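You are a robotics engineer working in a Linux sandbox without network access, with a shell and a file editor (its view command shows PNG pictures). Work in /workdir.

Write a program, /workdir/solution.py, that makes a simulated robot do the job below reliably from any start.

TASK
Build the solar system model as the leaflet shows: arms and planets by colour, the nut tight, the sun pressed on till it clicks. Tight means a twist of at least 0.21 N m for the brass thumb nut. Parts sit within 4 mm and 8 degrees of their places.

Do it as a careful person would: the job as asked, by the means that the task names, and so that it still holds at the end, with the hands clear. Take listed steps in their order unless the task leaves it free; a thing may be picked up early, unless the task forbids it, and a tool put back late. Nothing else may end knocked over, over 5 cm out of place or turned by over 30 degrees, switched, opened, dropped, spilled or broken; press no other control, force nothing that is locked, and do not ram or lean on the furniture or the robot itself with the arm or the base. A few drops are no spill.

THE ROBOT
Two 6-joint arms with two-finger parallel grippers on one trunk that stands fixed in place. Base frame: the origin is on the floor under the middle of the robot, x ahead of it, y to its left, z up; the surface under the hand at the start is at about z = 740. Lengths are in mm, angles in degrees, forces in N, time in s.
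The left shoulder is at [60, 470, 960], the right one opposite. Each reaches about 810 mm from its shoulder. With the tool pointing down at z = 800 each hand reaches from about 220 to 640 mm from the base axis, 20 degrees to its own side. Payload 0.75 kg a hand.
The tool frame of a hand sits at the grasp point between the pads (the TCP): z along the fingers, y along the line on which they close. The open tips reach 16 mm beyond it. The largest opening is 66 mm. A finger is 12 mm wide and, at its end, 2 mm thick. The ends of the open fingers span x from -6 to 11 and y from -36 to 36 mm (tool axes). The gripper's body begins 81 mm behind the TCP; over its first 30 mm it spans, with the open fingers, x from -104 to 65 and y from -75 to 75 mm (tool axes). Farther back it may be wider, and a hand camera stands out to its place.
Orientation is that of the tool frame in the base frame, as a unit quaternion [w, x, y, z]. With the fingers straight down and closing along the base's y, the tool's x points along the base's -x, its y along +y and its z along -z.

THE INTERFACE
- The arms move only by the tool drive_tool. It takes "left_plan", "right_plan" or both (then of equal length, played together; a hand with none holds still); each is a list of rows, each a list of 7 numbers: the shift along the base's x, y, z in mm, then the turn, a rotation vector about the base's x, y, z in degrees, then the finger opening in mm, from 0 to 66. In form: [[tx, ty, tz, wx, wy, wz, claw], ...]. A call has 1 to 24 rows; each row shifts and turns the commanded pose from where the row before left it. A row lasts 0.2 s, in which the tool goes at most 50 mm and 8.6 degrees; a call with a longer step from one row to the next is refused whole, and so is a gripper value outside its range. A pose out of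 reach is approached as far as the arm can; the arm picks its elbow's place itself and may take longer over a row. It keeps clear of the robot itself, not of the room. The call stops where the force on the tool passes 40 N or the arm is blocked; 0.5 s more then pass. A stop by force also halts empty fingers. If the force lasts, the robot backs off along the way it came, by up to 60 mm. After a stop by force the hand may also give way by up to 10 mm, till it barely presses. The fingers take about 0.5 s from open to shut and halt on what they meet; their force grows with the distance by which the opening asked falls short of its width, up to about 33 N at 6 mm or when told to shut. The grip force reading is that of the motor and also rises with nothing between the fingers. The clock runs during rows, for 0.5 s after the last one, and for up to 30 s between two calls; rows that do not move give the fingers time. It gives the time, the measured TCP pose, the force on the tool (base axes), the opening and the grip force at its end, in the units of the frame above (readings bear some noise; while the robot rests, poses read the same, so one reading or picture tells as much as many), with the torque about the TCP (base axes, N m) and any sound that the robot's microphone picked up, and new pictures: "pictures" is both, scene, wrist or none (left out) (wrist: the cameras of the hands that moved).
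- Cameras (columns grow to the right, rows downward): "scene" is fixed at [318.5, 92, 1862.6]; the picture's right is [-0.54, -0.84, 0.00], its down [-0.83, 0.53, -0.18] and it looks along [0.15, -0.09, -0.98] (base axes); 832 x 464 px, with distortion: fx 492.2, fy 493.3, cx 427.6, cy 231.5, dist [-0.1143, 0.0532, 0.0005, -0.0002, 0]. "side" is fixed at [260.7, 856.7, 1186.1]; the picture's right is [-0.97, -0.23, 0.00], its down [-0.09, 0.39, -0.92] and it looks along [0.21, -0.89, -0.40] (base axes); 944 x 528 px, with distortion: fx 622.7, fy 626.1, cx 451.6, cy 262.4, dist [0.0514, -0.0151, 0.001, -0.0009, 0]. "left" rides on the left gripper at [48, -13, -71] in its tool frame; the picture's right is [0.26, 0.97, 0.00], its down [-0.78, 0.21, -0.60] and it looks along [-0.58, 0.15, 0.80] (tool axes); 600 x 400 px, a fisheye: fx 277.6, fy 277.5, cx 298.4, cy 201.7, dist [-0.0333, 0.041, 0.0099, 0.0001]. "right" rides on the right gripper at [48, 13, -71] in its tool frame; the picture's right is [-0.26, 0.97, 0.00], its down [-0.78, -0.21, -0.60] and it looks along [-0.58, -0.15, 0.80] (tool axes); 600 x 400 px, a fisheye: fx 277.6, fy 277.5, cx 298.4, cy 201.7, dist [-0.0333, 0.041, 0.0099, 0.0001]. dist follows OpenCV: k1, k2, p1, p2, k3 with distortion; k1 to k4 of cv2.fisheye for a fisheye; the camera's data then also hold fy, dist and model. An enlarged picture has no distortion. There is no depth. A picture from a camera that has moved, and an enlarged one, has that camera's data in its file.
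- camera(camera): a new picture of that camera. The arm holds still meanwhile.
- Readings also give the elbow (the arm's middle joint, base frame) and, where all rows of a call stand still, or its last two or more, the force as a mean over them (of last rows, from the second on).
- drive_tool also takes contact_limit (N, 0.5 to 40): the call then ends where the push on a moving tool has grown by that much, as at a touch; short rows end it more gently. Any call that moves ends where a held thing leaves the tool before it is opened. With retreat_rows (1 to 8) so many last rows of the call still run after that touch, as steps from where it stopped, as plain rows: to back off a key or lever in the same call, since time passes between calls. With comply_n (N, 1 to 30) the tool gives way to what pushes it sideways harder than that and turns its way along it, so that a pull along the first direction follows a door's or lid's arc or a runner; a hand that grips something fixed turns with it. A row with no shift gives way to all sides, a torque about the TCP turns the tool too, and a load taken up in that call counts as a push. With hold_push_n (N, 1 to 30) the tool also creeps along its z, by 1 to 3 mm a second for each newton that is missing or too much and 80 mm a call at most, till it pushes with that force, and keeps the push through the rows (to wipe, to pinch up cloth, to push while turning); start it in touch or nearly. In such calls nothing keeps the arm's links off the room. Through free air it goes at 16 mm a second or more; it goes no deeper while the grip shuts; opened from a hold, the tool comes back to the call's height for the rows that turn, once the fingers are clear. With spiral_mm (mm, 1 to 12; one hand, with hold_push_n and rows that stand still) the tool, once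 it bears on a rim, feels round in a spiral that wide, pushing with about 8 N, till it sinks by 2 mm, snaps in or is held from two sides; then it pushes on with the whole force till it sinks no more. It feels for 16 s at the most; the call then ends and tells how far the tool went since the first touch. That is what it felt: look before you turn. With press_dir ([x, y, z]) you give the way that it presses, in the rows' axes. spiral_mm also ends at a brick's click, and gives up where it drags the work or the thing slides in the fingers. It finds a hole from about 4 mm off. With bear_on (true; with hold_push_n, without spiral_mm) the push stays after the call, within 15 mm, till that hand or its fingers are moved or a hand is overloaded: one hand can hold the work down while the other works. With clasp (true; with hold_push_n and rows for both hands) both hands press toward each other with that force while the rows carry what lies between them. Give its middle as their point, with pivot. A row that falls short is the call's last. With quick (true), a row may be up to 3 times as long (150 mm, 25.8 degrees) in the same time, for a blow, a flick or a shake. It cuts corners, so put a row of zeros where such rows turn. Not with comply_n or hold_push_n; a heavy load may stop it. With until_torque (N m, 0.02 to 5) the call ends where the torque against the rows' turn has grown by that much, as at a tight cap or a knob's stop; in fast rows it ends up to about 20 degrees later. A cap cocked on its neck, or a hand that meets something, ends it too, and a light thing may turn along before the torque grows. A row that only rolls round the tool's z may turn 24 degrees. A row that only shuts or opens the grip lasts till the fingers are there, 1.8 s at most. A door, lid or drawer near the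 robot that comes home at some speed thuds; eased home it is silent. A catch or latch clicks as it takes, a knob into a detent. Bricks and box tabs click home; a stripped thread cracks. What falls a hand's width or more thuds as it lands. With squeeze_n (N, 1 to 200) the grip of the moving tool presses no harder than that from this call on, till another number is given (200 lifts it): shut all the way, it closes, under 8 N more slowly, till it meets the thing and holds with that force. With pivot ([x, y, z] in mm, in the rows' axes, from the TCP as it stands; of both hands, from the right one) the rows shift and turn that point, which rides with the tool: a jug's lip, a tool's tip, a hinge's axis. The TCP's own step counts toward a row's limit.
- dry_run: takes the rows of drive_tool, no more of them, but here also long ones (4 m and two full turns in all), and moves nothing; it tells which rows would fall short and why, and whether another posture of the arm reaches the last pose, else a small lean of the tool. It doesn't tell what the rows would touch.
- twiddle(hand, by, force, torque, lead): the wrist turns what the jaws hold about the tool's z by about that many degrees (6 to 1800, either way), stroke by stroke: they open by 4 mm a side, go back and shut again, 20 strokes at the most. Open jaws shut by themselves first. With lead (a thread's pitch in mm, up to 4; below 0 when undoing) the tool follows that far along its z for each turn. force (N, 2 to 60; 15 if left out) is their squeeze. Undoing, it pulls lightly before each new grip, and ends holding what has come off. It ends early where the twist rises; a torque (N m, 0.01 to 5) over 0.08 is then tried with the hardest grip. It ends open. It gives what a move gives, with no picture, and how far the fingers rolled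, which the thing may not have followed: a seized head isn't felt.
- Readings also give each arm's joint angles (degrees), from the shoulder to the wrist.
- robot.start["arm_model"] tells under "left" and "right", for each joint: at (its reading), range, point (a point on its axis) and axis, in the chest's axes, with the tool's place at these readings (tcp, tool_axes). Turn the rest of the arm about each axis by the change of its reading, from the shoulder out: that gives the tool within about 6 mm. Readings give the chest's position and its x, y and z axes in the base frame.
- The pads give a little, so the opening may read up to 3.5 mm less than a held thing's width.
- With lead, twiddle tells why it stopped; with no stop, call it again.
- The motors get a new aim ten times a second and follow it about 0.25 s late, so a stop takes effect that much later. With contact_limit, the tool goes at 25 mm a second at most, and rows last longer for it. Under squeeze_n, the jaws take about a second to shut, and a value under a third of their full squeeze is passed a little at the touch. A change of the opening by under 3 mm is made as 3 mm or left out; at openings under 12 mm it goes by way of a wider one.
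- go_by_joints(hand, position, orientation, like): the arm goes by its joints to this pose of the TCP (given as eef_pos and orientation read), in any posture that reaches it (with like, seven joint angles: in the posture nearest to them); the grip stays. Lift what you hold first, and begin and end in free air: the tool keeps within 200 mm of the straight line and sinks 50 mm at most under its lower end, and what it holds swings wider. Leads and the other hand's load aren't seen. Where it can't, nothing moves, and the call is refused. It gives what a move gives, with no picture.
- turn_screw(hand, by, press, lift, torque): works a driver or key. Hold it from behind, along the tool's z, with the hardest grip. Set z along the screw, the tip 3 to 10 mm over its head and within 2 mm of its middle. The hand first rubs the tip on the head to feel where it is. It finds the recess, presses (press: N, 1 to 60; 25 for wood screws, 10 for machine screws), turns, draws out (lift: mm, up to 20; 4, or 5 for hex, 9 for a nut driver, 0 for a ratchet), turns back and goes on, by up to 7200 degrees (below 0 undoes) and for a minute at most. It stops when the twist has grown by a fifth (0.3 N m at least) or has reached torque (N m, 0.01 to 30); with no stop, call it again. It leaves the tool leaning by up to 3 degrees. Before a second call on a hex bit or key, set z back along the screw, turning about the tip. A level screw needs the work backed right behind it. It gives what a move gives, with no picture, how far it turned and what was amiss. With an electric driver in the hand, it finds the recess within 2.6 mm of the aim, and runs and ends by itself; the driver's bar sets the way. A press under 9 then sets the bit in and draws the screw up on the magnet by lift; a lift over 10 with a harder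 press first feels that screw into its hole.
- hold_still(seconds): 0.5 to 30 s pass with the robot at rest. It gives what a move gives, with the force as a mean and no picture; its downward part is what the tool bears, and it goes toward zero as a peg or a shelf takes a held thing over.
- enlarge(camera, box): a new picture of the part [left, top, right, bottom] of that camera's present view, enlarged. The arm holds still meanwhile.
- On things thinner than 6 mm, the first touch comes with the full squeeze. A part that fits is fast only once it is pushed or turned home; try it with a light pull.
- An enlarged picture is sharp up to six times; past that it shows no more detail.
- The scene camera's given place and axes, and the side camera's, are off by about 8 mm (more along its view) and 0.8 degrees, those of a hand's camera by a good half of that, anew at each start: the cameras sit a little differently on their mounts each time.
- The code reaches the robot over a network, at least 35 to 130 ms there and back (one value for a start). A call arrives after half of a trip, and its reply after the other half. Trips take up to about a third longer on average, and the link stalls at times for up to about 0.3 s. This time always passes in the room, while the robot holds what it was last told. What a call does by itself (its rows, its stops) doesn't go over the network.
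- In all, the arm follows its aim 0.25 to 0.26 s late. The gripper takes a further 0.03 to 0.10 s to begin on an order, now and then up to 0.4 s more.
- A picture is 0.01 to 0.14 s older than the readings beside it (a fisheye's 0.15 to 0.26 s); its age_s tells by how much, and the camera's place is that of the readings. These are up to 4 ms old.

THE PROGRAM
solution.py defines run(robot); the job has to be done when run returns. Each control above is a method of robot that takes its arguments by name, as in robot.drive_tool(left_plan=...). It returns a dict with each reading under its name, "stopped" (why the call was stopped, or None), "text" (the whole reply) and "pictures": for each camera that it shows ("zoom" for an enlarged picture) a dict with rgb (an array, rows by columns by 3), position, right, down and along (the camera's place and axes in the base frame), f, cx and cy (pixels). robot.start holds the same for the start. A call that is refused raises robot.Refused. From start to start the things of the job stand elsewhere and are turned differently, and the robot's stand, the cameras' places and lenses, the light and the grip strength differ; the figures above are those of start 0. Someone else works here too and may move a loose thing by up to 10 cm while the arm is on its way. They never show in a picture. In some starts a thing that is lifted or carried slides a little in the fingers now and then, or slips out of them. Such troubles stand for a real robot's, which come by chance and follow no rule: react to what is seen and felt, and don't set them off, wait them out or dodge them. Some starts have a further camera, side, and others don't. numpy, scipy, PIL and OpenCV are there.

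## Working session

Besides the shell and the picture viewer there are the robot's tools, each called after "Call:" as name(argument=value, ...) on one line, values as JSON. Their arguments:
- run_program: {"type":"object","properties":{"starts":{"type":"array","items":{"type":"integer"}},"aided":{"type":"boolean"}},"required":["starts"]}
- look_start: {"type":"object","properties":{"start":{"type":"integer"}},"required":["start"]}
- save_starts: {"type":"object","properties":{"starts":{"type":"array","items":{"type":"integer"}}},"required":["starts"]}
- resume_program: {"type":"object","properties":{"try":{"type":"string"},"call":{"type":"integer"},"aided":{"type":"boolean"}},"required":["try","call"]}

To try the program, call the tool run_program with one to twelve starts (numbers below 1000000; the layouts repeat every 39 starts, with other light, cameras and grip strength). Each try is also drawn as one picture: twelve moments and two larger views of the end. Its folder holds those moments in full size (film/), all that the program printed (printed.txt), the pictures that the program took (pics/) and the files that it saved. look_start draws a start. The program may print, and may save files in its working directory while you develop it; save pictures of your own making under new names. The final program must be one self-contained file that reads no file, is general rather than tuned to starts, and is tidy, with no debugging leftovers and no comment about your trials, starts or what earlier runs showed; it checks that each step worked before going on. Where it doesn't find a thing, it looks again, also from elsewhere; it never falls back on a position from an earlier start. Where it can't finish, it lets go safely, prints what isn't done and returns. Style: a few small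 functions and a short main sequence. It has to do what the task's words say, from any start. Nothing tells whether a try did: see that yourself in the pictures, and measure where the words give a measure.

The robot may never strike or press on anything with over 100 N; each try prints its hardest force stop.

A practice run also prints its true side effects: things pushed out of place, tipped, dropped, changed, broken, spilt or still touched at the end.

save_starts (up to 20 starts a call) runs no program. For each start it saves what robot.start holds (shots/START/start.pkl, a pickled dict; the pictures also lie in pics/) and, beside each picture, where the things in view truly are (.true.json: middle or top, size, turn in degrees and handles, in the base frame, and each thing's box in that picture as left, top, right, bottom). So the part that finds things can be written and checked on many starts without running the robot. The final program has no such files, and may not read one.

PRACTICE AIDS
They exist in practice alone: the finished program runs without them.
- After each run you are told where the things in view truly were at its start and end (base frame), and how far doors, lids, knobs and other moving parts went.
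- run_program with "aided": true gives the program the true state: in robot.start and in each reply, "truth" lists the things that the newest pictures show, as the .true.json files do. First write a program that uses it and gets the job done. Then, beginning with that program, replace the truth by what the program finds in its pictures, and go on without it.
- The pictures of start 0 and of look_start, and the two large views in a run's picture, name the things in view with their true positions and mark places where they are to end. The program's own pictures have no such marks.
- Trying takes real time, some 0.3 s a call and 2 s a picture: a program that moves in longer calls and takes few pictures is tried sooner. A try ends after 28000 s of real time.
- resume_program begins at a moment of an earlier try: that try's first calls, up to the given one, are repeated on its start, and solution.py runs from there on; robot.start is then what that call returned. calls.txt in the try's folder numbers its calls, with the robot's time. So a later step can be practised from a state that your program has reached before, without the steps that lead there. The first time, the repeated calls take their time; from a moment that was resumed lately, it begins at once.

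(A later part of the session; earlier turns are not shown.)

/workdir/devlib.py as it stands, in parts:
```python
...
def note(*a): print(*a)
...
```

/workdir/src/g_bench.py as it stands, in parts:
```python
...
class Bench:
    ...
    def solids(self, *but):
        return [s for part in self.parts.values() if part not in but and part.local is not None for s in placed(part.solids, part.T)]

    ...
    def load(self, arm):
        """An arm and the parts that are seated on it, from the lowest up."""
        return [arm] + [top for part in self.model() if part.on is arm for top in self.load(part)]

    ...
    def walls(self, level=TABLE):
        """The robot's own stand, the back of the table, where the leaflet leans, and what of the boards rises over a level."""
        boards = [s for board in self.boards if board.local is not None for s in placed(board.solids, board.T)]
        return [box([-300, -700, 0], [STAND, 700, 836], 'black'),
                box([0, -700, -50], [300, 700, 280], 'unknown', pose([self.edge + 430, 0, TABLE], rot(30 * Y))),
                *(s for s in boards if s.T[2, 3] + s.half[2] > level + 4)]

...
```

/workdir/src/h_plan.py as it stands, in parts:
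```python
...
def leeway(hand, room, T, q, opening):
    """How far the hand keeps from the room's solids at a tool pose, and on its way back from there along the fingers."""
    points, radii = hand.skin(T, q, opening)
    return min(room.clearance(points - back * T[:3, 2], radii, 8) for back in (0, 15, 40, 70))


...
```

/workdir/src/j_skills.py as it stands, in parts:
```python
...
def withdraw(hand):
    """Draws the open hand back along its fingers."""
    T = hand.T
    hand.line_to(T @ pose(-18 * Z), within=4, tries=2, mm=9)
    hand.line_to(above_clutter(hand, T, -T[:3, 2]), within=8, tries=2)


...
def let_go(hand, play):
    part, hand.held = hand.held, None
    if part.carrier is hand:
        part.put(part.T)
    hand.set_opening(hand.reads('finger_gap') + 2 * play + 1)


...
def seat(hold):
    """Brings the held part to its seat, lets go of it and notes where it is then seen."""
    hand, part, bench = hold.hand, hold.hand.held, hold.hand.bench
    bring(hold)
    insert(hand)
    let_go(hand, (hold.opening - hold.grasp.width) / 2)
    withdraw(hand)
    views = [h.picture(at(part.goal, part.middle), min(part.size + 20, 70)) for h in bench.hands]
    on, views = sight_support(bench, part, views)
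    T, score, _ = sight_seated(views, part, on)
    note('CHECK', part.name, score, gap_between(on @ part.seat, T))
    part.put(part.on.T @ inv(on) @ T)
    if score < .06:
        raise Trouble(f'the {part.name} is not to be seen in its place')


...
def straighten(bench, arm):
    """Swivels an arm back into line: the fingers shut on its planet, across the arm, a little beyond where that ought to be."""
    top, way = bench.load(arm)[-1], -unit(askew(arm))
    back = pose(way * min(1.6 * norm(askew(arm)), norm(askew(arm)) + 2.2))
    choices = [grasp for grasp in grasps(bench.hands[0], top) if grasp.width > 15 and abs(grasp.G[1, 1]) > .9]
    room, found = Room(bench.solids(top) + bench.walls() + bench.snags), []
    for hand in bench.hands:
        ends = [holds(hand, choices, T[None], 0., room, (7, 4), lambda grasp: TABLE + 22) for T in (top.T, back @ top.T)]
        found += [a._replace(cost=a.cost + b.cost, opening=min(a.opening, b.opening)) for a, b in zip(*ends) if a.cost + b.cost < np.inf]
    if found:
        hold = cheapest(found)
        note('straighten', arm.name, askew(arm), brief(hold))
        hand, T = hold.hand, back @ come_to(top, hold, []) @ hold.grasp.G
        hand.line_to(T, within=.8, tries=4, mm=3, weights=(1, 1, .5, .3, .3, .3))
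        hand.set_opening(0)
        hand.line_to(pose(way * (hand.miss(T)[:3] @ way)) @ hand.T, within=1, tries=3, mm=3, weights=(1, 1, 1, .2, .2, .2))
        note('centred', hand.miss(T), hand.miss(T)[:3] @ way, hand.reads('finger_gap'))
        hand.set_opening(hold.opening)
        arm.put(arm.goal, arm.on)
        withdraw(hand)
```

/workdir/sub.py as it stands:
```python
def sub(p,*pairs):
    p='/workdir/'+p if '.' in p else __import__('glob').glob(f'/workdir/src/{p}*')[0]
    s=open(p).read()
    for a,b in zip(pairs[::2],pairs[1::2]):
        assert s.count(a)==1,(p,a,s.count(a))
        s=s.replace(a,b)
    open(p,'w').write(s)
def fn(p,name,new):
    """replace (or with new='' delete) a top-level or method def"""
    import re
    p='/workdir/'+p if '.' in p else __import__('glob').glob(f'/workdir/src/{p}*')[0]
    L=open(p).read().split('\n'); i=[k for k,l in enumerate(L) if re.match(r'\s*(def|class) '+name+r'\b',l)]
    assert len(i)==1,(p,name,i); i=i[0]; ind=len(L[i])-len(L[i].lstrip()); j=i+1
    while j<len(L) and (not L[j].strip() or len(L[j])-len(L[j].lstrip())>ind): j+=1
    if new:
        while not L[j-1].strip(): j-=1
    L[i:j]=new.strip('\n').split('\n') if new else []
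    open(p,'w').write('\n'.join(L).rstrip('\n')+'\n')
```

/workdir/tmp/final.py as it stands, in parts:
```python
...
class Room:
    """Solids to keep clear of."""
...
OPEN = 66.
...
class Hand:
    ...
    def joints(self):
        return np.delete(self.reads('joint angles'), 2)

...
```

```bash
cd /workdir; cat > tmp/sw.py <<'EOF'
import re,sys,glob
for d in sorted(glob.glob('runs/04[45]_start*')):
    seq={}
    for l in open(d+'/log.txt'):
        m=re.match(r'\[\d+ c(\d+) t(\d+)\]\s+arm (\w+) arm (.*)',l)
        if m:
            f=eval(m.group(4).replace('np.float64',''))
            b=max(f,key=lambda x:x[0]); seq.setdefault(m.group(3),[]).append((int(m.group(2)),b[2]))
    out=[]
    for a,s in seq.items():
        if max(abs(x[1]) for x in s)>3.2:
            t=[];last=None
            for tt,v in s:
                if last is None or abs(v-last)>1.2: t.append(f'{tt}:{v}'); last=v
            out.append(a+' '+' '.join(t))
    print(d[5:],' | '.join(out)[:400])
EOF
python3 tmp/sw.py
```

```text
044_start114 saturn 1698:2.4 3135:0.2 3177:2.9 3376:4.9 3394:6.7 3455:1.9 | neptune 1698:0.6 2939:5.0 2956:2.5 3455:0.6
044_start119 jupiter 2144:1.0 3684:-2.4 3740:-6.4 3843:-4.6 3955:-1.4 | saturn 2144:1.5 3567:-0.7 3585:0.9 3594:11.3 3814:7.9 3843:9.6 3955:3.0 4037:1.0 | neptune 2144:-0.9 3260:7.5 3281:6.2 3300:7.6 3955:1.9
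044_start124 earth 1638:-0.2 2573:3.1 2579:4.7 3259:3.5 3378:0.7 | mars 1638:0.5 2494:2.9 2500:-5.7 3439:-3.9 | saturn 1638:0.2 3046:11.8 3226:9.7 3241:7.7 3378:4.6 3439:3.0 | uranus 1638:-0.6 2937:-3.4 2951:-1.5 | neptune 1638:-2.1 2830:8.6 2847:7.1 2854:9.0 3378:2.2
044_start14 
044_start15 earth 1811:0.3 2961:-4.3 3847:-2.0 | mars 1811:-0.2 2719:6.5 2776:8.1 3753:6.5 3847:2.5 3881:0.8 | saturn 1811:1.0 3457:-4.6 3464:-0.9 3727:-3.5 3753:-5.4 3847:-1.7
044_start17 jupiter 1742:-0.0 3412:-2.3
044_start18 mars 1669:0.1 2531:3.2
044_start19 earth 1347:-0.6 2200:5.3 3361:3.3 | jupiter 1347:0.3 2809:-2.2 2831:-0.9 3135:-5.8 3361:-0.8
044_start86 mercury 1973:-0.0 3260:-1.7 3322:-3.5 3376:-2.0 | venus 1973:-1.3 3016:4.4 3024:3.2 4036:0.2 | uranus 1973:1.8 3527:-0.9 3546:-2.7 3586:-4.8 3607:-3.4 3953:-1.4
044_start89 mercury 1720:-0.4 2892:3.3 2905:1.7 | earth 1720:-1.6 2684:1.1 2695:-0.7 2707:-2.5 3393:-4.2 3474:-1.1 | saturn 1720:-0.9 3167:2.0 3369:3.3 3375:4.5 3393:6.1 3474:-0.2 | uranus 1720:0.5 3076:2.9 3393:4.2 3474:0.7
044_start91 mars 1709:0.5 2523:-3.2 2535:-1.3 2541:4.5 3614:1.8 | saturn 1709:-0.6 3260:-3.6 3267:-13.0 3458:-9.8 3614:-3.6 3640:-1.6
045_start163 
045_start21 jupiter 1942:-0.2 3546:4.5 3650:3.0 3756:-4.3 3791:-0.2 | saturn 1942:-0.9 3446:0.8 3453:-11.6 3621:-8.9 3756:0.6 | uranus 1942:-2.1 3286:1.6 3364:4.5 3756:1.2 | neptune 1942:-0.8 3204:-4.9 3210:-3.6 3756:0.3
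045_start22 saturn 1376:-3.0 2699:-0.2 2711:1.4 2718:-5.7 3152:-4.4 3305:4.0 3407:0.5 | uranus 1376:-3.1 2608:10.4 3305:-0.4
045_start23 saturn 1855:1.7 3444:-1.1 3467:11.8 3646:10.3 | uranus 1855:0.4 3354:-0.8 3373:-2.8 3379:4.3 3726:-0.3 | neptune 1855:0.0 3257:-4.5 3726:-0.8
045_start24 venus 1766:0.2 2830:1.5 2840:2.9 3631:0.8 | earth 1766:1.1 2656:3.9 2729:5.6 2735:0.2 2750:-1.2 3631:0.2 | mars 1766:0.0 2517:3.0 3631:-0.5 | jupiter 1766:-1.1 3399:1.6 3424:6.3 3538:4.4 3631:-0.5 | saturn 1766:-0.6 3305:2.4 3315:-2.3 3320:1.5 3328:3.3 3519:1.8 3538:0.1
045_start25 saturn 1481:1.5 2721:3.8 2753:2.2 2761:9.9 2947:8.4 2976:10.3
045_start26 
045_start27 mercury 1750:-1.2 2835:0.2 2966:4.5 2984:2.7 3613:-0.7 3617:-2.7 3617:-1.3 | saturn 1750:0.1 3290:2.9 3324:-0.3 3330:10.8 3538:9.2 3551:10.6 | uranus 1750:-2.4 3180:-0.4 3186:8.4 3551:6.7 3613:-1.2 | neptune 1750:-4.1 3068:-0.3 3089:-3.0 3106:-1.1
045_start28 mercury 1528:0.5 2607:-0.8 2707:-3.8 3210:-2.3 3336:-3.8 3445:0.8 | earth 1528:0.4 2397:2.4 2444:3.8 3210:5.0 3336:-0.1 | mars 1528:-0.2 2281:2.4 3189:3.6 3336:-0.2 | saturn 1528:-0.8 2967:0.4 2979:11.1 3136:8.7 3153:7.0 3221:8.3 3336:-1.5 3351:0.6 3362:-1.4 3374:0.6 3380:-1.2 3394:0.8 3404:-1.4 3414:0.5 3445:-1.2 3457:0.6 3463:-1.1 3475:0.3 3481:-1.4 3493:0.2 | neptune 1528:0.1 2781:4.9 2822:3.3 
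045_start53 
045_start57 mercury 1528:-0.8 2937:-2.5 2950:-4.8 3641:0.6 | jupiter 1528:1.2 3362:-0.1 3405:1.7 3440:3.2 3446:4.4 3641:1.3 | saturn 1528:1.9 3276:0.3 3299:-10.2 3513:-8.7 3540:-7.3 3641:-1.1 | neptune 1528:-1.6 3125:-5.0 3641:-0.1
```

```bash
cd /workdir; for s in runs/04[45]_start*; do a=$(awk '/STATE saturn_picked/{f=1} /STATE saturn$/{f=0} f' $s/log.txt | grep -E "ONWARD" | tail -1 | cut -d' ' -f6-); b=$(awk '/STATE saturn_picked/{f=1} /STATE saturn$/{f=0} f' $s/log.txt | grep -E "pushed" | tail -1 | cut -d' ' -f4-); c=$(awk '/STATE saturn_picked/{f=1} /STATE saturn$/{f=0} f' $s/log.txt | grep -E "arm saturn" | tail -1 | python3 -c "
import sys,re
l=sys.stdin.read()
if l: print(max(eval(l.split('arm',2)[2].replace('np.float64','')))[2])"); [ -n "$a" ] && echo "${s:5} $a $b => $c"; done; cat src/f_hand.py
```

```text
044_start114 (right c1.2 p[0. 0. 0.] w38 z[ 0.1  0.6 -0.8] lean38 o48) pushed [ 2.   2.4 -2.9] => 3.5
044_start119 (right c1.6 p[0. 0. 0.] w38 z[ 0.6 -0.2 -0.7] lean42 o48) pushed [-0.6  0.1 -1.8] => 11.3
044_start124 (right c1.9 p[0. 0. 0.] w38 z[-0.4 -0.4 -0.8] lean34 o48) pushed [ 1.6 -0.1 -1.5] => 11.8
044_start15 (right c1.2 p[0. 0. 0.] w38 z[ 0.  -0.6 -0.8] lean38 o48) pushed [ 0.1  0.9 -2.8] => -0.2
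044_start17 (right c1.3 p[0. 0. 0.] w38 z[-0.4  0.2 -0.9] lean29 o48) pushed [ 1.2  2.3 -1. ] => 2.4
044_start19 (right c1.2 p[0. 0. 0.] w38 z[-0.4 -0.5 -0.8] lean39 o48) pushed [-0.7  1.5 -1.9] => 0.7
044_start86 (right c1.8 p[0. 0. 0.] w38 z[ 0.6 -0.5 -0.7] lean48 o48) pushed [ 1.   0.6 -2.6] => 1.6
044_start89 (right c1.2 p[0. 0. 0.] w38 z[-0.5 -0.4 -0.8] lean39 o48) pushed [ 2.4  1.3 -3.1] => 2.5
044_start91 (left c1.3 p[0. 0. 0.] w38 z[ 0.6  0.  -0.8] lean36 o48) pushed [-0.1  2.5 -0.9] => -13.0
045_start21 (right c2.0 p[0. 0. 0.] w38 z[ 0.6  0.1 -0.8] lean40 o48) pushed [-0.1  0.2 -2. ] => -11.6
045_start22 (right c2.9 p[0. 0. 0.] w38 z[-0.4  0.4 -0.8] lean37 o48) pushed [ 0.1  0.8 -2.1] => -5.7
045_start23 (right c1.8 p[0. 0. 0.] w38 z[ 0.1 -0.6 -0.8] lean37 o48) pushed [ 0.8  1.7 -1.8] => 11.8
045_start24 (right c2.2 p[0. 0. 0.] w38 z[ 0.6 -0.3 -0.7] lean42 o48) pushed [ 0.2  0.5 -2.3] => 3.4
045_start25 (right c2.1 p[0. 0. 0.] w38 z[-0.4 -0.2 -0.9] lean29 o48) pushed [ 1.2  0.1 -1.9] => 9.9
045_start27 (left c2.0 p[0. 0. 0.] w38 z[-0.3  0.5 -0.8] lean38 o48) pushed [ 2.8 -2.7 -2.9] => 10.8
045_start28 (right c2.9 p[0. 0. 0.] w38 z[ 0.1 -0.6 -0.8] lean38 o48) pushed [ 0.6  1.3 -2.8] => 11.1
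045_start57 (right c2.1 p[0. 0. 0.] w38 z[-0.6 -0.1 -0.8] lean40 o48) pushed [ 0.8 -0.  -2.4] => -10.2


# ---------------------------------------------------------------- the hands
OPEN = 66.
STILL = np.zeros(6)
MOUNT = {hand: pose([48, 12.8 * s, -70.9], axes([-.58, -.155 * s, .8], [-.259 * s, .966, 0])) for hand, s in SIDE.items()}
FLAW_SPREAD = np.array([[20, 20, 3, .4, .4, 4], [1.5, 1.5, 1.5, .3, 3, .3], [1.5, 1.5, 1.5, .3, 3, .3], [1.5, 1.5, 1.5, .3, .3, 4],
                        [.7, .7, .7, .2, 4, .2], [.5, .5, .3, .2, .2, 4], [8, 8, 8, .6, .6, .6]]).ravel()
BAND = np.array([.23, .8, .36, .17, .38, .18])  # degrees by which friction lets each joint trail its aim
TREMOR = np.array([.05, .15, .2, .12, .22, .15])  # degrees by which each joint misses when it moves
STIFFNESS = np.array([43, 265, 227, 10.4, 37, 10.4])  # N m per radian
SUBSETS = np.array([[i >> j & 1 for j in range(6)] for i in range(1, 64)], bool)
FINGER = np.array([(-73, -25, 19, 5, 28), (-48, -33, 27, 4, 28), (16, -2.5, 8, 0, 2)])  # z, x from and to, y from and to


def finger_points(levels, across):
    """Points round the outline of one shut finger at each level along it."""
    ends = [[np.interp(z, FINGER[:, 0], column) for column in FINGER.T] for z in levels]
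    return np.array([(x, y, z) for z, x0, x1, y0, y1 in ends for x in np.linspace(x0, x1, across) for y in (y0, y1)])


def body_solids(side):
    """The gripper's rail, its housing, the camera, the bracket opposite and the wrist."""
    return [box([-22, -75, -98], [24, 75, -73], 'black'), box([-42, -22, -135], [30, 22, -87], 'black'),
            box([24, 13 * side - 11, -94], [63, 13 * side + 11, -72], 'black'), box([-104, -23, -138], [-42, 23, -96], 'black'),
            box([-40, -40, -225], [40, 40, -135], 'black')]


def lattice(solid):
    """Points about 14 mm apart on the faces of a box."""
    grid = np.stack(np.meshgrid(*[np.linspace(-1, 1, int(h / 7) + 2) for h in solid.half]), -1).reshape(-1, 3)
    return at(solid.T, grid[np.abs(grid).max(1) == 1] * solid.half)


class Trouble(Exception):
    """A step did not work as it should."""


class Hopeless(Exception):
    """The job cannot be finished."""


class Hand:
    """One arm with its gripper and camera. Poses are true ones: the readings corrected by the flaws found in calibration."""

    def __init__(self, bench, name):
        self.bench, self.name, self.side = bench, name, SIDE[name]
        self.opening, self.held, self.cast, self.sightings, self.failures = OPEN, None, np.zeros(2), [], []
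        self.body, self.slack = body_solids(self.side), np.zeros(6)
        self.fingers = [Hull(finger_points(FINGER[:, 0], 2) * [1, s, 1], 'black') for s in (-1, 1)]
        finger, body = finger_points(24 - np.geomspace(8, 97, 14), 5), np.vstack([lattice(s) for s in self.body])
        self.points = np.vstack([finger, finger * [1, -1, 1], body])
        self.travel = np.repeat([.5 * Y, -.5 * Y, 0 * Y], [len(finger), len(finger), len(body)], 0)
        self.radii = np.r_[np.tile(.04 * (16 - finger[:, 2]), 2), np.full(len(body), 5.), np.full(12, 45.)]
        self.set_flaws(np.zeros(42))

    def set_flaws(self, flaws):
        self.flaws = flaws
        *self.joint_flaws, camera = (pose(f[:3], rot(f[3:])) for f in flaws.reshape(7, 6))
        self.mount = MOUNT[self.name] @ camera
        self.zeros = flaws[[5, 10, 16, 23, 28, 35]] * [self.side, 1, 1, self.side, 1, self.side]

    @property
    def other(self):
        return next(hand for hand in self.bench.hands if hand is not self)

    def reads(self, what):
        return self.bench.readings[self.name + '_' + what]

    def joints(self):
        return np.delete(self.reads('joint angles'), 2)

    def told(self):
        return pose(self.reads('eef_pos'), Rotation.from_quat(np.roll(self.reads('orientation'), -1)).as_matrix())

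    def true_at(self, q):
        return links(self.name, q, self.joint_flaws)[-1]

    def error_at(self, q):
        return self.true_at(q) @ inv(forward(self.name, q))

    @property
    def T(self):
        return self.error_at(self.joints()) @ self.told()

    def solve(self, T):
        """The joint readings at which the tool is at these poses."""
        return inverse(self.name, pose(-self.flaws[:3]) @ T) - self.zeros

    def bones(self, T, q):
        """The shoulder, the elbow and the wrist."""
        swing, lift = self.side * (q[0] + self.zeros[0]), np.radians(q[1] + self.zeros[1] + ELBOW_SET)
        top = shoulder(self.name) + self.flaws[:3]
        return top, top + UPPER * (np.sin(lift) * heading(swing) + np.cos(lift) * Z), at(T, -HAND * Z)

    def skin(self, T, q, opening):
        """Points and radii of balls that cover the gripper and the arm."""
        top, elbow, wrist = self.bones(T, q)
        arm = [np.linspace(top, elbow, 7)[2:], np.linspace(elbow, wrist, 8)[1:]]
        return np.vstack([at(T, self.points + opening * self.travel), *arm]), self.radii

    def gripper(self, T, opening):
        fingers = [finger.moved(T @ pose(s * opening / 2 * Y)) for finger, s in zip(self.fingers, (-1, 1))]
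        return fingers + placed(self.body, T)

    def solids(self, T=None, opening=None):
        """The gripper and the arm as solids, at a tool pose or where they are now."""
        T, opening = (self.T, self.reads('finger_gap')) if T is None else (T, opening)
        bones = self.bones(T, self.solve(T))
        return self.gripper(T, opening) + [box([-38, -38, -20], [38, 38, norm(b - a)], 'black', pose(a, axes(b - a, Z + .01 * X)))
                                           for a, b in zip(bones, bones[1:])]

    def drive(self, steps, **options):
        rows = [[*map(float, step), float(self.opening)] for step in steps]
        for i in range(0, len(rows), 24):
            reply = self.bench.call('drive_tool', **{self.name + '_plan': rows[i:i + 24]}, **options)
            if reply['stopped']:
                self.slack = np.zeros(6)
                break
        self.check_grip()
        return reply

    def roll(self, degrees, rate, rest=0, **options):
        """Turns the tool about its own axis, clockwise as seen from the wrist, by so many degrees a row."""
        n = int(abs(degrees) / rate) + 1
        self.slack = np.zeros(6)
        return self.drive([np.r_[0, 0, 0, self.told()[:3, 2] * degrees / n]] * n + [STILL] * rest, **options)

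    def twist(self):
        """The torque with which the tool turns clockwise."""
        return -self.told()[:3, 2] @ self.reads('ft_torque')

    def check_grip(self):
        part = self.held
        if part and self.reads('finger_gap') < part.grasp.width * .65 - 1.5:
            self.held = None
            part.put(pose((TABLE + 20 - part.centre[2]) * Z) @ part.T)
            raise Trouble(f'the {part.name} slipped out of the {self.name} hand')

    def set_opening(self, opening, **options):
        self.opening = float(np.clip(opening, 0, OPEN))
        self.drive([STILL] * 3, **options)

    def swing(self, stations, mm=40., rest=0, **options):
        """Moves the aim through these joint readings one after the other, by at most so many mm a row.
        Each joint's friction band is taken up first, so that all joints set off together."""
        start = q = self.joints()
        way, slack = [q], self.slack
        for goal in stations:
            fine = [forward(self.name, x) for x in np.linspace(q, goal, 7)]
            moves = np.array([gap_between(a, b) for a, b in zip(fine, fine[1:])])
            n = int(6 * max(np.linalg.norm(moves[:, :3], axis=1).max() / mm, np.linalg.norm(moves[:, 3:], axis=1).max() / 7.3)) + 1
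            way, q = way + list(np.linspace(q, goal, n + 1)[1:]), goal
        trails = BAND * np.sign(np.diff(way, axis=0).round(4))
        aims = [start, start + trails[0] - slack, *(way[1:] + trails - slack)]
        aims = aims[:2] + [x for a, b in zip(aims[1:], aims[2:]) for x in np.linspace(a, b, 2 + self.too_far(a, b))[1:]]
        tools = [forward(self.name, aim) for aim in aims]
        reply = self.drive([gap_between(a, b) for a, b in zip(tools, tools[1:])] + [STILL] * rest, **options)
        if not reply['stopped']:
            self.slack = np.clip(trails[-1] + (q - self.joints()) * (np.abs(q - start).max() < 6), -BAND, BAND)
        return reply

    def too_far(self, a, b):
        step = gap_between(forward(self.name, a), forward(self.name, b))
        return norm(step[:3]) > 49 or norm(step[3:]) > 8.5

    def jacobian(self, point):
        """How a point that rides with the tool shifts, and how the tool turns, for a degree of each joint."""
        frames = np.array(links(self.name, self.joints(), self.joint_flaws)[:6])
        spins = np.einsum('nij,nj->ni', frames[:, :3, :3], [self.side * Z, Y, Y, self.side * Z, Y, self.side * Z])
        return np.vstack([np.radians(np.cross(spins, point - frames[:, :3, 3])).T, spins.T])

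    def miss(self, T, point=12 * Z):
        """How far a point of the tool is from where it is with the tool at T, and how far the tool is turned from there."""
        return gap_between(self.T @ pose(point), T @ pose(point))

    def along(self, way, **options):
        """Moves the tool through true poses."""
        stations = self.solve(np.array([self.T, *way]))
        spare = np.minimum(stations - Q_LOW, Q_HIGH - stations)
        if (spare[-1] < np.minimum(spare[0], 0) - 3).any():
            raise Trouble(f'a place is out of the {self.name} hand\'s reach')
        return self.swing(stations[1:] - stations[0] + self.joints(), **options)

    def line_to(self, T, within=2., tries=3, point=12 * Z, weights=(1, 1, 1, .7, .7, .7), **options):
        """Goes straight to T, then corrects what is left with those joints whose move gains more than their tremor loses.
        It gives up when something holds the hand back. Returns the weighted miss."""
        for _ in range(tries):
            miss = self.miss(T, point)
            if norm(miss * weights) < within:
                break
            if norm(miss[:3]) > 8 or norm(miss[3:]) > 4:
                step, n = gap_between(self.T, T), int(norm(miss) / 25) + 1
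                reply = self.along([nudge(self.T, step * (i + 1) / n) for i in range(n)], **options)
            else:
                J = np.array(weights)[:, None] * self.jacobian(at(self.T, point))
                moves = [subset * np.linalg.lstsq(J * subset, miss * weights, rcond=None)[0] for subset in SUBSETS]
                best = min(moves, key=lambda move: norm(J @ move - miss * weights) ** 2 + norm(J * TREMOR * (move != 0)) ** 2)
                reply = self.swing([self.joints() + best], **options)
            if reply['stopped'] or 4 < .8 * norm(miss[:3]) < norm(self.miss(T, point)[:3]):
                break
        return norm(self.miss(T, point) * weights)

    def lean(self, force, point=12 * Z, **options):
        """Adds to the aim what makes the soft joints press with this force at a point of the tool."""
        torques = np.degrees(self.jacobian(at(self.T, point))[:3]).T @ force / 1000
        return self.swing([self.joints() + np.degrees(torques / STIFFNESS)], **options)

    def push(self, force, seconds, **options):
        """Goes straight down until it presses with this force."""
        here, below = (forward(self.name, q)[:3, 3] for q in self.solve(np.array([self.T, pose(-15 * Z) @ self.T])))
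        self.drive([STILL] * int(5 * seconds), hold_push_n=force, press_dir=unit(below - here).tolist(), **options)
        self.slack = np.zeros(6)

    def picture(self, target, radius):
        """An enlarged view of what lies within a radius of a point."""
        p = at(inv(self.T @ self.mount), target)
        middle = np.clip(np.array([298, 201]) + 277 * np.radians(angle(p, Z)) * unit(p[:2]), 0, [599, 399])
        half = max(277 * np.arctan(radius / norm(p)), 34)
        frame = np.clip([middle - half, middle + half], 0, [599, 399]).astype(int)
        view = View(self.bench.call('enlarge', camera=self.name, box=frame.ravel().tolist())['pictures']['zoom'], self.cast)
        view.joints = self.joints()
        view.T, view.hiders = self.camera_at(view), self.solids()[:2] + self.other.solids()
        return view

    def camera_at(self, view):
        return self.error_at(view.joints) @ view.told @ inv(MOUNT[self.name]) @ self.mount

    def find_flaws(self):
        """Finds the flaws of the joints and of the camera's mount that explain all sightings of the base."""
        def misfit(flaws):
            self.set_flaws(flaws)
            return np.concatenate([weight @ gap_between(T, self.camera_at(view) @ seen)
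                                   for view, seen, T, weight in self.sightings] + [flaws / FLAW_SPREAD])
        flaws = self.flaws
        for i in range(4):
            r = misfit(flaws)
            if i < 2:
                J = np.array([(misfit(flaws + d) - r) / .01 for d in .01 * np.eye(42)]).T
            w = 1 / (1 + (r / 3) ** 2 * (i > 0))
            flaws = flaws - np.linalg.solve((J.T * w) @ J, (J.T * w) @ r)
        self.set_flaws(flaws)


def facing(yaw, lean=0., way=0.):
    """Tool axes with the fingers down and the camera toward the bearing yaw; the hand leans toward the bearing way."""
    return rot(lean * heading(way + 90)) @ axes(-Z, heading(yaw))


def random_axes(n, lean):
    """Random tool axes with the fingers within so many degrees of straight down."""
    tilts = Rotation.from_rotvec(lean * RANDOM.random((n, 1)) ** .6 * unit(RANDOM.normal(size=(n, 3)) * [1, 1, 0]), degrees=True)
    return tilts.as_matrix() @ axes(-Z, RANDOM.normal(size=(n, 3)))
```

```bash
cd /workdir; cat > tmp/e1.py <<'EOF'
from sub import *
sub('j_',"""    let_go(hand, (hold.opening - hold.grasp.width) / 2)
    withdraw(hand)
    views =""","""    room = Room(bench.solids(part) + bench.walls())
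    wide = [play for play in (7, 9, 12) if leeway(hand, room, hand.T, hand.joints(), min(part.grasp.width + 2 * play, OPEN)) > 3.5]
    note('let go', wide)
    let_go(hand, max([(hold.opening - hold.grasp.width) / 2] + wide))
    withdraw(hand)
    views =""",
"    room, found = Room(bench.solids(top) + bench.walls() + bench.snags), []\n","    room, found = Room(bench.solids(*bench.load(arm)[1:]) + bench.walls() + bench.snags), []\n")
EOF
PYTHONPATH=. python3 tmp/e1.py; cat src/i_look.py | sed -n 1,241p; sed -n 40,80p src/g_bench.py
```

```text
# ---------------------------------------------------------------- looking
def table_edge(view):
    """How far ahead the table begins: where the floor's colour ends."""
    x, y = np.meshgrid(np.arange(STAND, 420), np.arange(-450., 450, 15))
    floor = BELIEF[PAINT['floor'], view.cell(view.pixels(np.stack([x, y, 0 * x + TABLE], -1)))].sum(0)
    return x[0, (floor - floor.max() / 4).cumsum().argmax()]


def patches(mask):
    """The outlines of the large patches of a mask, the largest last."""
    outlines = sorted(cv2.findContours(mask.view(np.uint8), cv2.RETR_EXTERNAL, cv2.CHAIN_APPROX_SIMPLE)[0], key=cv2.contourArea)
    return [line for line in outlines[:-1] if cv2.contourArea(line) > 150] + outlines[-1:]


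def map_table(bench, view):
    """Notes roughly where the two boards lie, and how far each place of the table is from its rim."""
    places = np.stack(np.meshgrid(bench.edge + np.arange(-5., 440, 10), np.arange(-750., 750, 10), [TABLE]), -1)[:, :, 0]
    pixels = view.pixels(places)
    table, wood = (BELIEF[PAINT[paint], view.cell(pixels)] * view.inside(pixels) for paint in ('table', 'wood'))
    for patch in patches(wood > np.maximum(table, .5)):
        middle, _, yaw = cv2.minAreaRect(places[patch[:, 0, 1], patch[:, 0, 0], :2].astype(np.float32))
        bench.boards[int(middle[1] < 0)].put(pose([*middle, TABLE], rot(((yaw + 45) % 90 - 45) * Z)))
    if any(board.local is None for board in bench.boards):
        raise Trouble('a board is not to be seen from above')
    top = cv2.fillConvexPoly(np.zeros(table.shape, np.uint8), cv2.convexHull(np.vstack(patches(table > .5))), 1)
    top[:, [0, -1]] = top[[0, -1]] = 0
    bench.places, bench.rim = places.reshape(-1, 3), 10 * cv2.distanceTransform(top, cv2.DIST_L2, 5).ravel() - 5


def overview(bench):
    """Parks both hands and joins enlarged views from above into one sharp picture of the table, at a pixel to the mm."""
    for hand in bench.hands:
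        park(hand)
    whole = View(bench.call('camera', camera='scene')['pictures']['scene'])
    bench.edge, eye = table_edge(whole), whole.T[:3, 3]
    y, x = np.meshgrid(np.arange(640., -640, -1), np.arange(bench.edge + 470, STAND - 30, -1))
    points = np.stack([x, y, 0 * x + TABLE], -1)
    rgb, tiles = np.zeros(points.shape, np.float32), np.clip(whole.pixels(points) // (whole.size / 3), 0, 2) @ [1, 3]
    for tile in np.unique(tiles):
        frame = np.clip((np.array([[-.03], [1.03]]) + [tile % 3, tile // 3]) * whole.size / 3, 0, whole.size - 1).astype(int)
        zoom = bench.call('enlarge', camera='scene', box=frame.ravel().tolist())['pictures']['zoom']
        rgb[tiles == tile] = sample(zoom['rgb'], View(zoom).pixels(points[tiles == tile]))
    view = View(dict(rgb=rgb, position=eye, along=-Z, right=-Y, f=eye[2] - TABLE, cx=y[0, 0] - eye[1], cy=x[0, 0] - eye[0]))
    view.hiders = [solid for hand in bench.hands for solid in hand.solids()]
    keep(view)
    return [view]


def sweep(bench):
    """Wide views of all the table with the hands' cameras."""
    views = []
    for y, x in ((400, 110), (400, 300), (130, 300), (130, 110), (-130, 110), (-130, 300), (-400, 300), (-400, 110)):
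        place = np.array([bench.edge + x, y, TABLE])
        hand, points = bench.free_hand(place), place + 120 * np.array([X, Y, -X, -Y])
        travel(hand, vantage(hand, points, hand.other.solids(), lambda sights, q: (angle(sights, -Z) / 30) ** 2, (280, 400)), rest=3)
        views.append(hand.picture(place, 190))
    return views


def pick_out(bench, parts, views):
    """Notes where each of the parts shows best in views of the table; a place counts for less
    where another part accounts for what is seen, or where a closer look has failed before."""
    def covered(view, points):
        return cast(bench.solids() + view.hiders, view.T[:3, 3], unit(points - view.T[:3, 3]))[0] >= 0

    def worth(view, part, match):
        misses = sum(norm(miss - at(match.T, part.middle)) < 25 for miss in part.misses)
        return match.score * (1 - .8 * covered(view, at(match.T, part.core)).mean()) * .3 ** misses

    model, found = [s for part in bench.model() for s in placed(part.solids, part.T)], []
    for part in parts:
        part.put(None)
        for view, (taken, count) in product(views, [(False, 4), (True, 1)]):
            matches = find([view], part, lambda places: bench.on_table(places) & (covered(view, places) == taken), model, count)
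            found += [(view, part, match) for match in matches]
    while found:
        view, part, match = max(found, key=lambda sighting: worth(*sighting))
        note('picked out', part.name, worth(view, part, match), match.score, at(match.T, part.middle), int(angle(match.T[:3, 2], Z)))
        if len(parts) == 1 or worth(view, part, match) > .1:
            part.put(match.T)
        found = [sighting for sighting in found if sighting[1] is not part]


def upright(T):
    return pose([*T[:2, 3], TABLE], rot(bearing(T[:3, 0]) * Z))


def find_base(view, base, fitted=()):
    """The base's pose from one view of all of it, and the share of its outline that is seen; fitted are the solids on it."""
    navy = np.argwhere(BELIEF[PAINT['navy']][view.cells[::3, ::3]] > .5)[:, ::-1] * 3
    places = view.on_level(navy, TABLE + 18)
    if len(places) < 50:
        return None, 0.
    middles = RANDOM.choice(places, 1500) + 62 * unit(RANDOM.normal(size=(1500, 3)) * [1, 1, 0])
    middle = middles[(np.abs(cdist(middles, RANDOM.choice(places, 1500)) - 63) < 16).sum(1).argmax()]
    guesses = upright(pose(middle)) @ base.spins
    T = fit([view], base.solids[:2], guesses[0], spread([8, 8, .1], .1), (), reaches([view], guesses[0], 10))[0]
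    guesses = upright(T) @ base.spins
    T = guesses[glance([view], base, guesses).argmax()]
    T, _, share, _ = fit([view], base.solids, T, spread([3, 3, .1], [.1, .1, 4]), placed(fitted, T), reaches([view], T, 4))
    return upright(T), share


def sight_base(view, base, reach):
    """The base's pose as a view shows it, its covariance and the share of its outline seen."""
    return fit([view], base.solids, slide(view, base.solids, base.T, (), reach)[0], spread(10, 4), (), (14, 10, 7, 4, 3))[:3]


def base_from_above(bench):
    """Notes the base's pose as the overview shows it, and returns the overview."""
    views = overview(bench)
    T, share = find_base(views[0], bench.base, bench.fitted())
    note('base from above', share, None if T is None else (T[:3, 3], bearing(T[:3, 0])))
    if share < .3:
        raise Trouble('the base is not to be seen from above')
    bench.base.put(T)
    return views


def calibrate(hand):
    """Looks at the base in many postures, and finds the arm's flaws from where it shows."""
    base, hand.sightings, failures = hand.bench.base, [], 0
    hand.set_flaws(np.zeros(42))
    while len(hand.sightings) < 12:
        known = np.array([sighting[0].joints for sighting in hand.sightings] or [hand.joints() + 90])
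        rough = len(hand.sightings) < 2

        def wish(sights, q):
            return 2 * (angle(sights, -Z) > 58) - cdist(q * [4, 3, 2, 1, 1, .6], known * [4, 3, 2, 1, 1, .6]).min(1) / 25

        travel(hand, vantage(hand, at(base.T, base.core), [], wish, (190, 380), 90 if rough else 45), rest=3)
        view = hand.picture(at(base.T, 30 * Z), 135 if rough else 100)
        T, covariance, share = sight_base(view, base, 60 if rough else 20)
        note('calibrate', hand.name, share, gap_between(base.T, T))
        failures = 0 if share > .37 else failures + 1
        if failures == 3:
            raise Trouble(f'the {hand.name} camera does not make out the base')
        if not failures:
            hand.cast = view.cast
            hand.sightings.append((view, inv(view.T) @ T, base.T, np.linalg.inv(np.linalg.cholesky(covariance + spread(.2, .08)))))
            hand.find_flaws()
    hand.sightings = []


def sameness(sights, points, views):
    """The cost of lines of sight to the points that are like those of earlier views."""
    return sum(2.5 * np.exp(-(angle(sights, points.mean(0) - view.T[:3, 3]) / 40) ** 2) for view in views)


def look(hand, part, earlier=(), span=(170, 280)):
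    """A view of a part from a side that differs from those of the earlier views."""
    bench, T, hand.opening = hand.bench, part.T, OPEN
    points = at(T, part.core)

    def wish(sights, q):
        along = np.abs(sights @ T[:3, 0]) if part.kind == 'arm' else 0
        return ((angle(sights, -Z) - 42) / 22) ** 2 + along + sameness(sights, points, earlier)

    travel(hand, vantage(hand, points, bench.solids(part) + bench.walls()[:1] + hand.other.solids(), wish, span), rest=3)
    return hand.picture(at(T, part.middle), part.size + 22)


def locate_base(bench):
    """Makes out the base's pose afresh with a free hand's camera; if need be it is first looked for from above."""
    base, views = bench.base, []
    for count in range(6):
        if count == 3:
            base_from_above(bench)
        views.append(look(bench.free_hand(base.centre), base, views, (220, 330)))
        T, share = find_base(views[-1], base, bench.fitted())
        note('locate base', share, None if T is None else gap_between(base.T, T))
        if share > .47 - .03 * count:
            return base.put(T)
    raise Trouble('the base is not to be seen')


def locate_board(bench, board):
    """Makes out a board's pose with a hand's camera."""
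    hand, views = bench.free_hand(board.centre), []
    for _ in range(3):
        views.append(look(hand, board, views, (330, 430)))
    T = fit(views, board.solids[:1], board.T, spread([8, 8, 2], [.3, .3, 3]), bench.solids(), reaches(views, board.T, 12))[0]
    note('board', gap_between(board.T, T))
    board.put(upright(T))


def outdone(bench, part, T, views):
    """Whether another part is known to be where this one seems to be, and suits the views better."""
    for other in bench.loose() + bench.model():
        if other is not part and np.mean(distances(placed(other.solids, other.T), at(T, part.core)) < 0) > .25:
            ours, theirs = (refine(views, each, place, about_middle(each, place, 2, 3), bench.solids(part, other)).score
                            for each, place in ((part, T), (other, other.T)))
            note('contest', part.name, ours, other.name, theirs)
            if theirs > ours:
                return True
    return False


def sight_loose(bench, part, views, centre):
    """The best match in close views for a part that lies near a centre, stands where it is thought to be or is on its seat."""
    hiders, guesses = bench.solids(part), [part.T] + [part.goal for on in bench.model() if on is part.on]
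    found = find(views, part, lambda places: np.linalg.norm(places - centre, axis=1) < part.size + 60, hiders)
    found += [track(views, part, T, about_middle(part, T, 3, 5), hiders) for T in guesses if norm(at(T, part.middle) - centre) < 120]
    for match in sorted(found, key=lambda match: -match.score):
        if not outdone(bench, part, match.T, views):
            return aim_stem(views, part, match, hiders)
    return Match(part.T, 0.)


def look_closely(bench, part):
    """Notes a loose part's pose as close views show it, and returns these; none if it is not where it is thought to be.
    A faint match counts double if it stays at one place from all sides."""
    hand, centre, views, places = bench.free_hand(part.centre), part.centre, [], []
    for count in range(1, 5):
        views = views[-2:] + [look(hand, part, views)]
        if count > 1:
            T, score, plain = sight_loose(bench, part, views, centre)
            places.append(at(T, part.middle))
            score *= 1 + (count == 4 and np.ptp(places, axis=0).max() < 2)
            note('locate', part.name, count, score, at(T, part.middle), int(angle(T[:3, 2], Z)), norm(at(T, part.middle) - part.centre))
            if score > .15:
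                part.put(T)
            if score > .5 - .08 * count and (plain or count == 4):
                return views
            if score < .04 * count - .04:
                break
    part.misses.append(centre)


def locate(bench, part):
    """Finds a loose part, where it was or else anywhere on the table. Returns close views that show it."""
    for search in (None, overview, overview, sweep, overview, sweep):
        if search:
            pick_out(bench, [part], search(bench))
        if part.local is not None and (views := look_closely(bench, part)):
            part.misses = []
            return views
    raise Hopeless(f'the {part.name} is nowhere to be seen')

        return [part for part in self.parts.values() if part.seated]

    def arms(self):
        return [part for part in self.model() if part.kind == 'arm']

    def load(self, arm):
        """An arm and the parts that are seated on it, from the lowest up."""
        return [arm] + [top for part in self.model() if part.on is arm for top in self.load(part)]

    def fitted(self):
        """The solids of the seated parts, in the base's frame."""
        return [s for part in self.model()[1:] for s in placed(part.solids, inv(self.base.T) @ part.T)]

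    def walls(self, level=TABLE):
        """The robot's own stand, the back of the table, where the leaflet leans, and what of the boards rises over a level."""
        boards = [s for board in self.boards if board.local is not None for s in placed(board.solids, board.T)]
        return [box([-300, -700, 0], [STAND, 700, 836], 'black'),
                box([0, -700, -50], [300, 700, 280], 'unknown', pose([self.edge + 430, 0, TABLE], rot(30 * Y))),
                *(s for s in boards if s.T[2, 3] + s.half[2] > level + 4)]

    def room(self, hand, more=()):
        """All that a hand has to keep clear of on its way."""
        clutter = box([self.edge, -700, 0], [1000, 700, CLUTTER], 'unknown')
        return Room(self.solids(hand.held) + self.walls(CLUTTER) + hand.other.solids() + [clutter, *more])

    def on_table(self, places):
        return (places[:, 0] > self.edge - 30) & (places[:, 0] < self.edge + 450) & (np.abs(places[:, 1]) < 640)

    def off_boards(self):
        """How far each place of the table lies outside the boards' outlines."""
        outside = [np.abs(at(inv(board.T), self.places)[:, :2]) - board.solids[0].half[:2] for board in self.boards]
        return np.max(outside, 2).min(0)
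```

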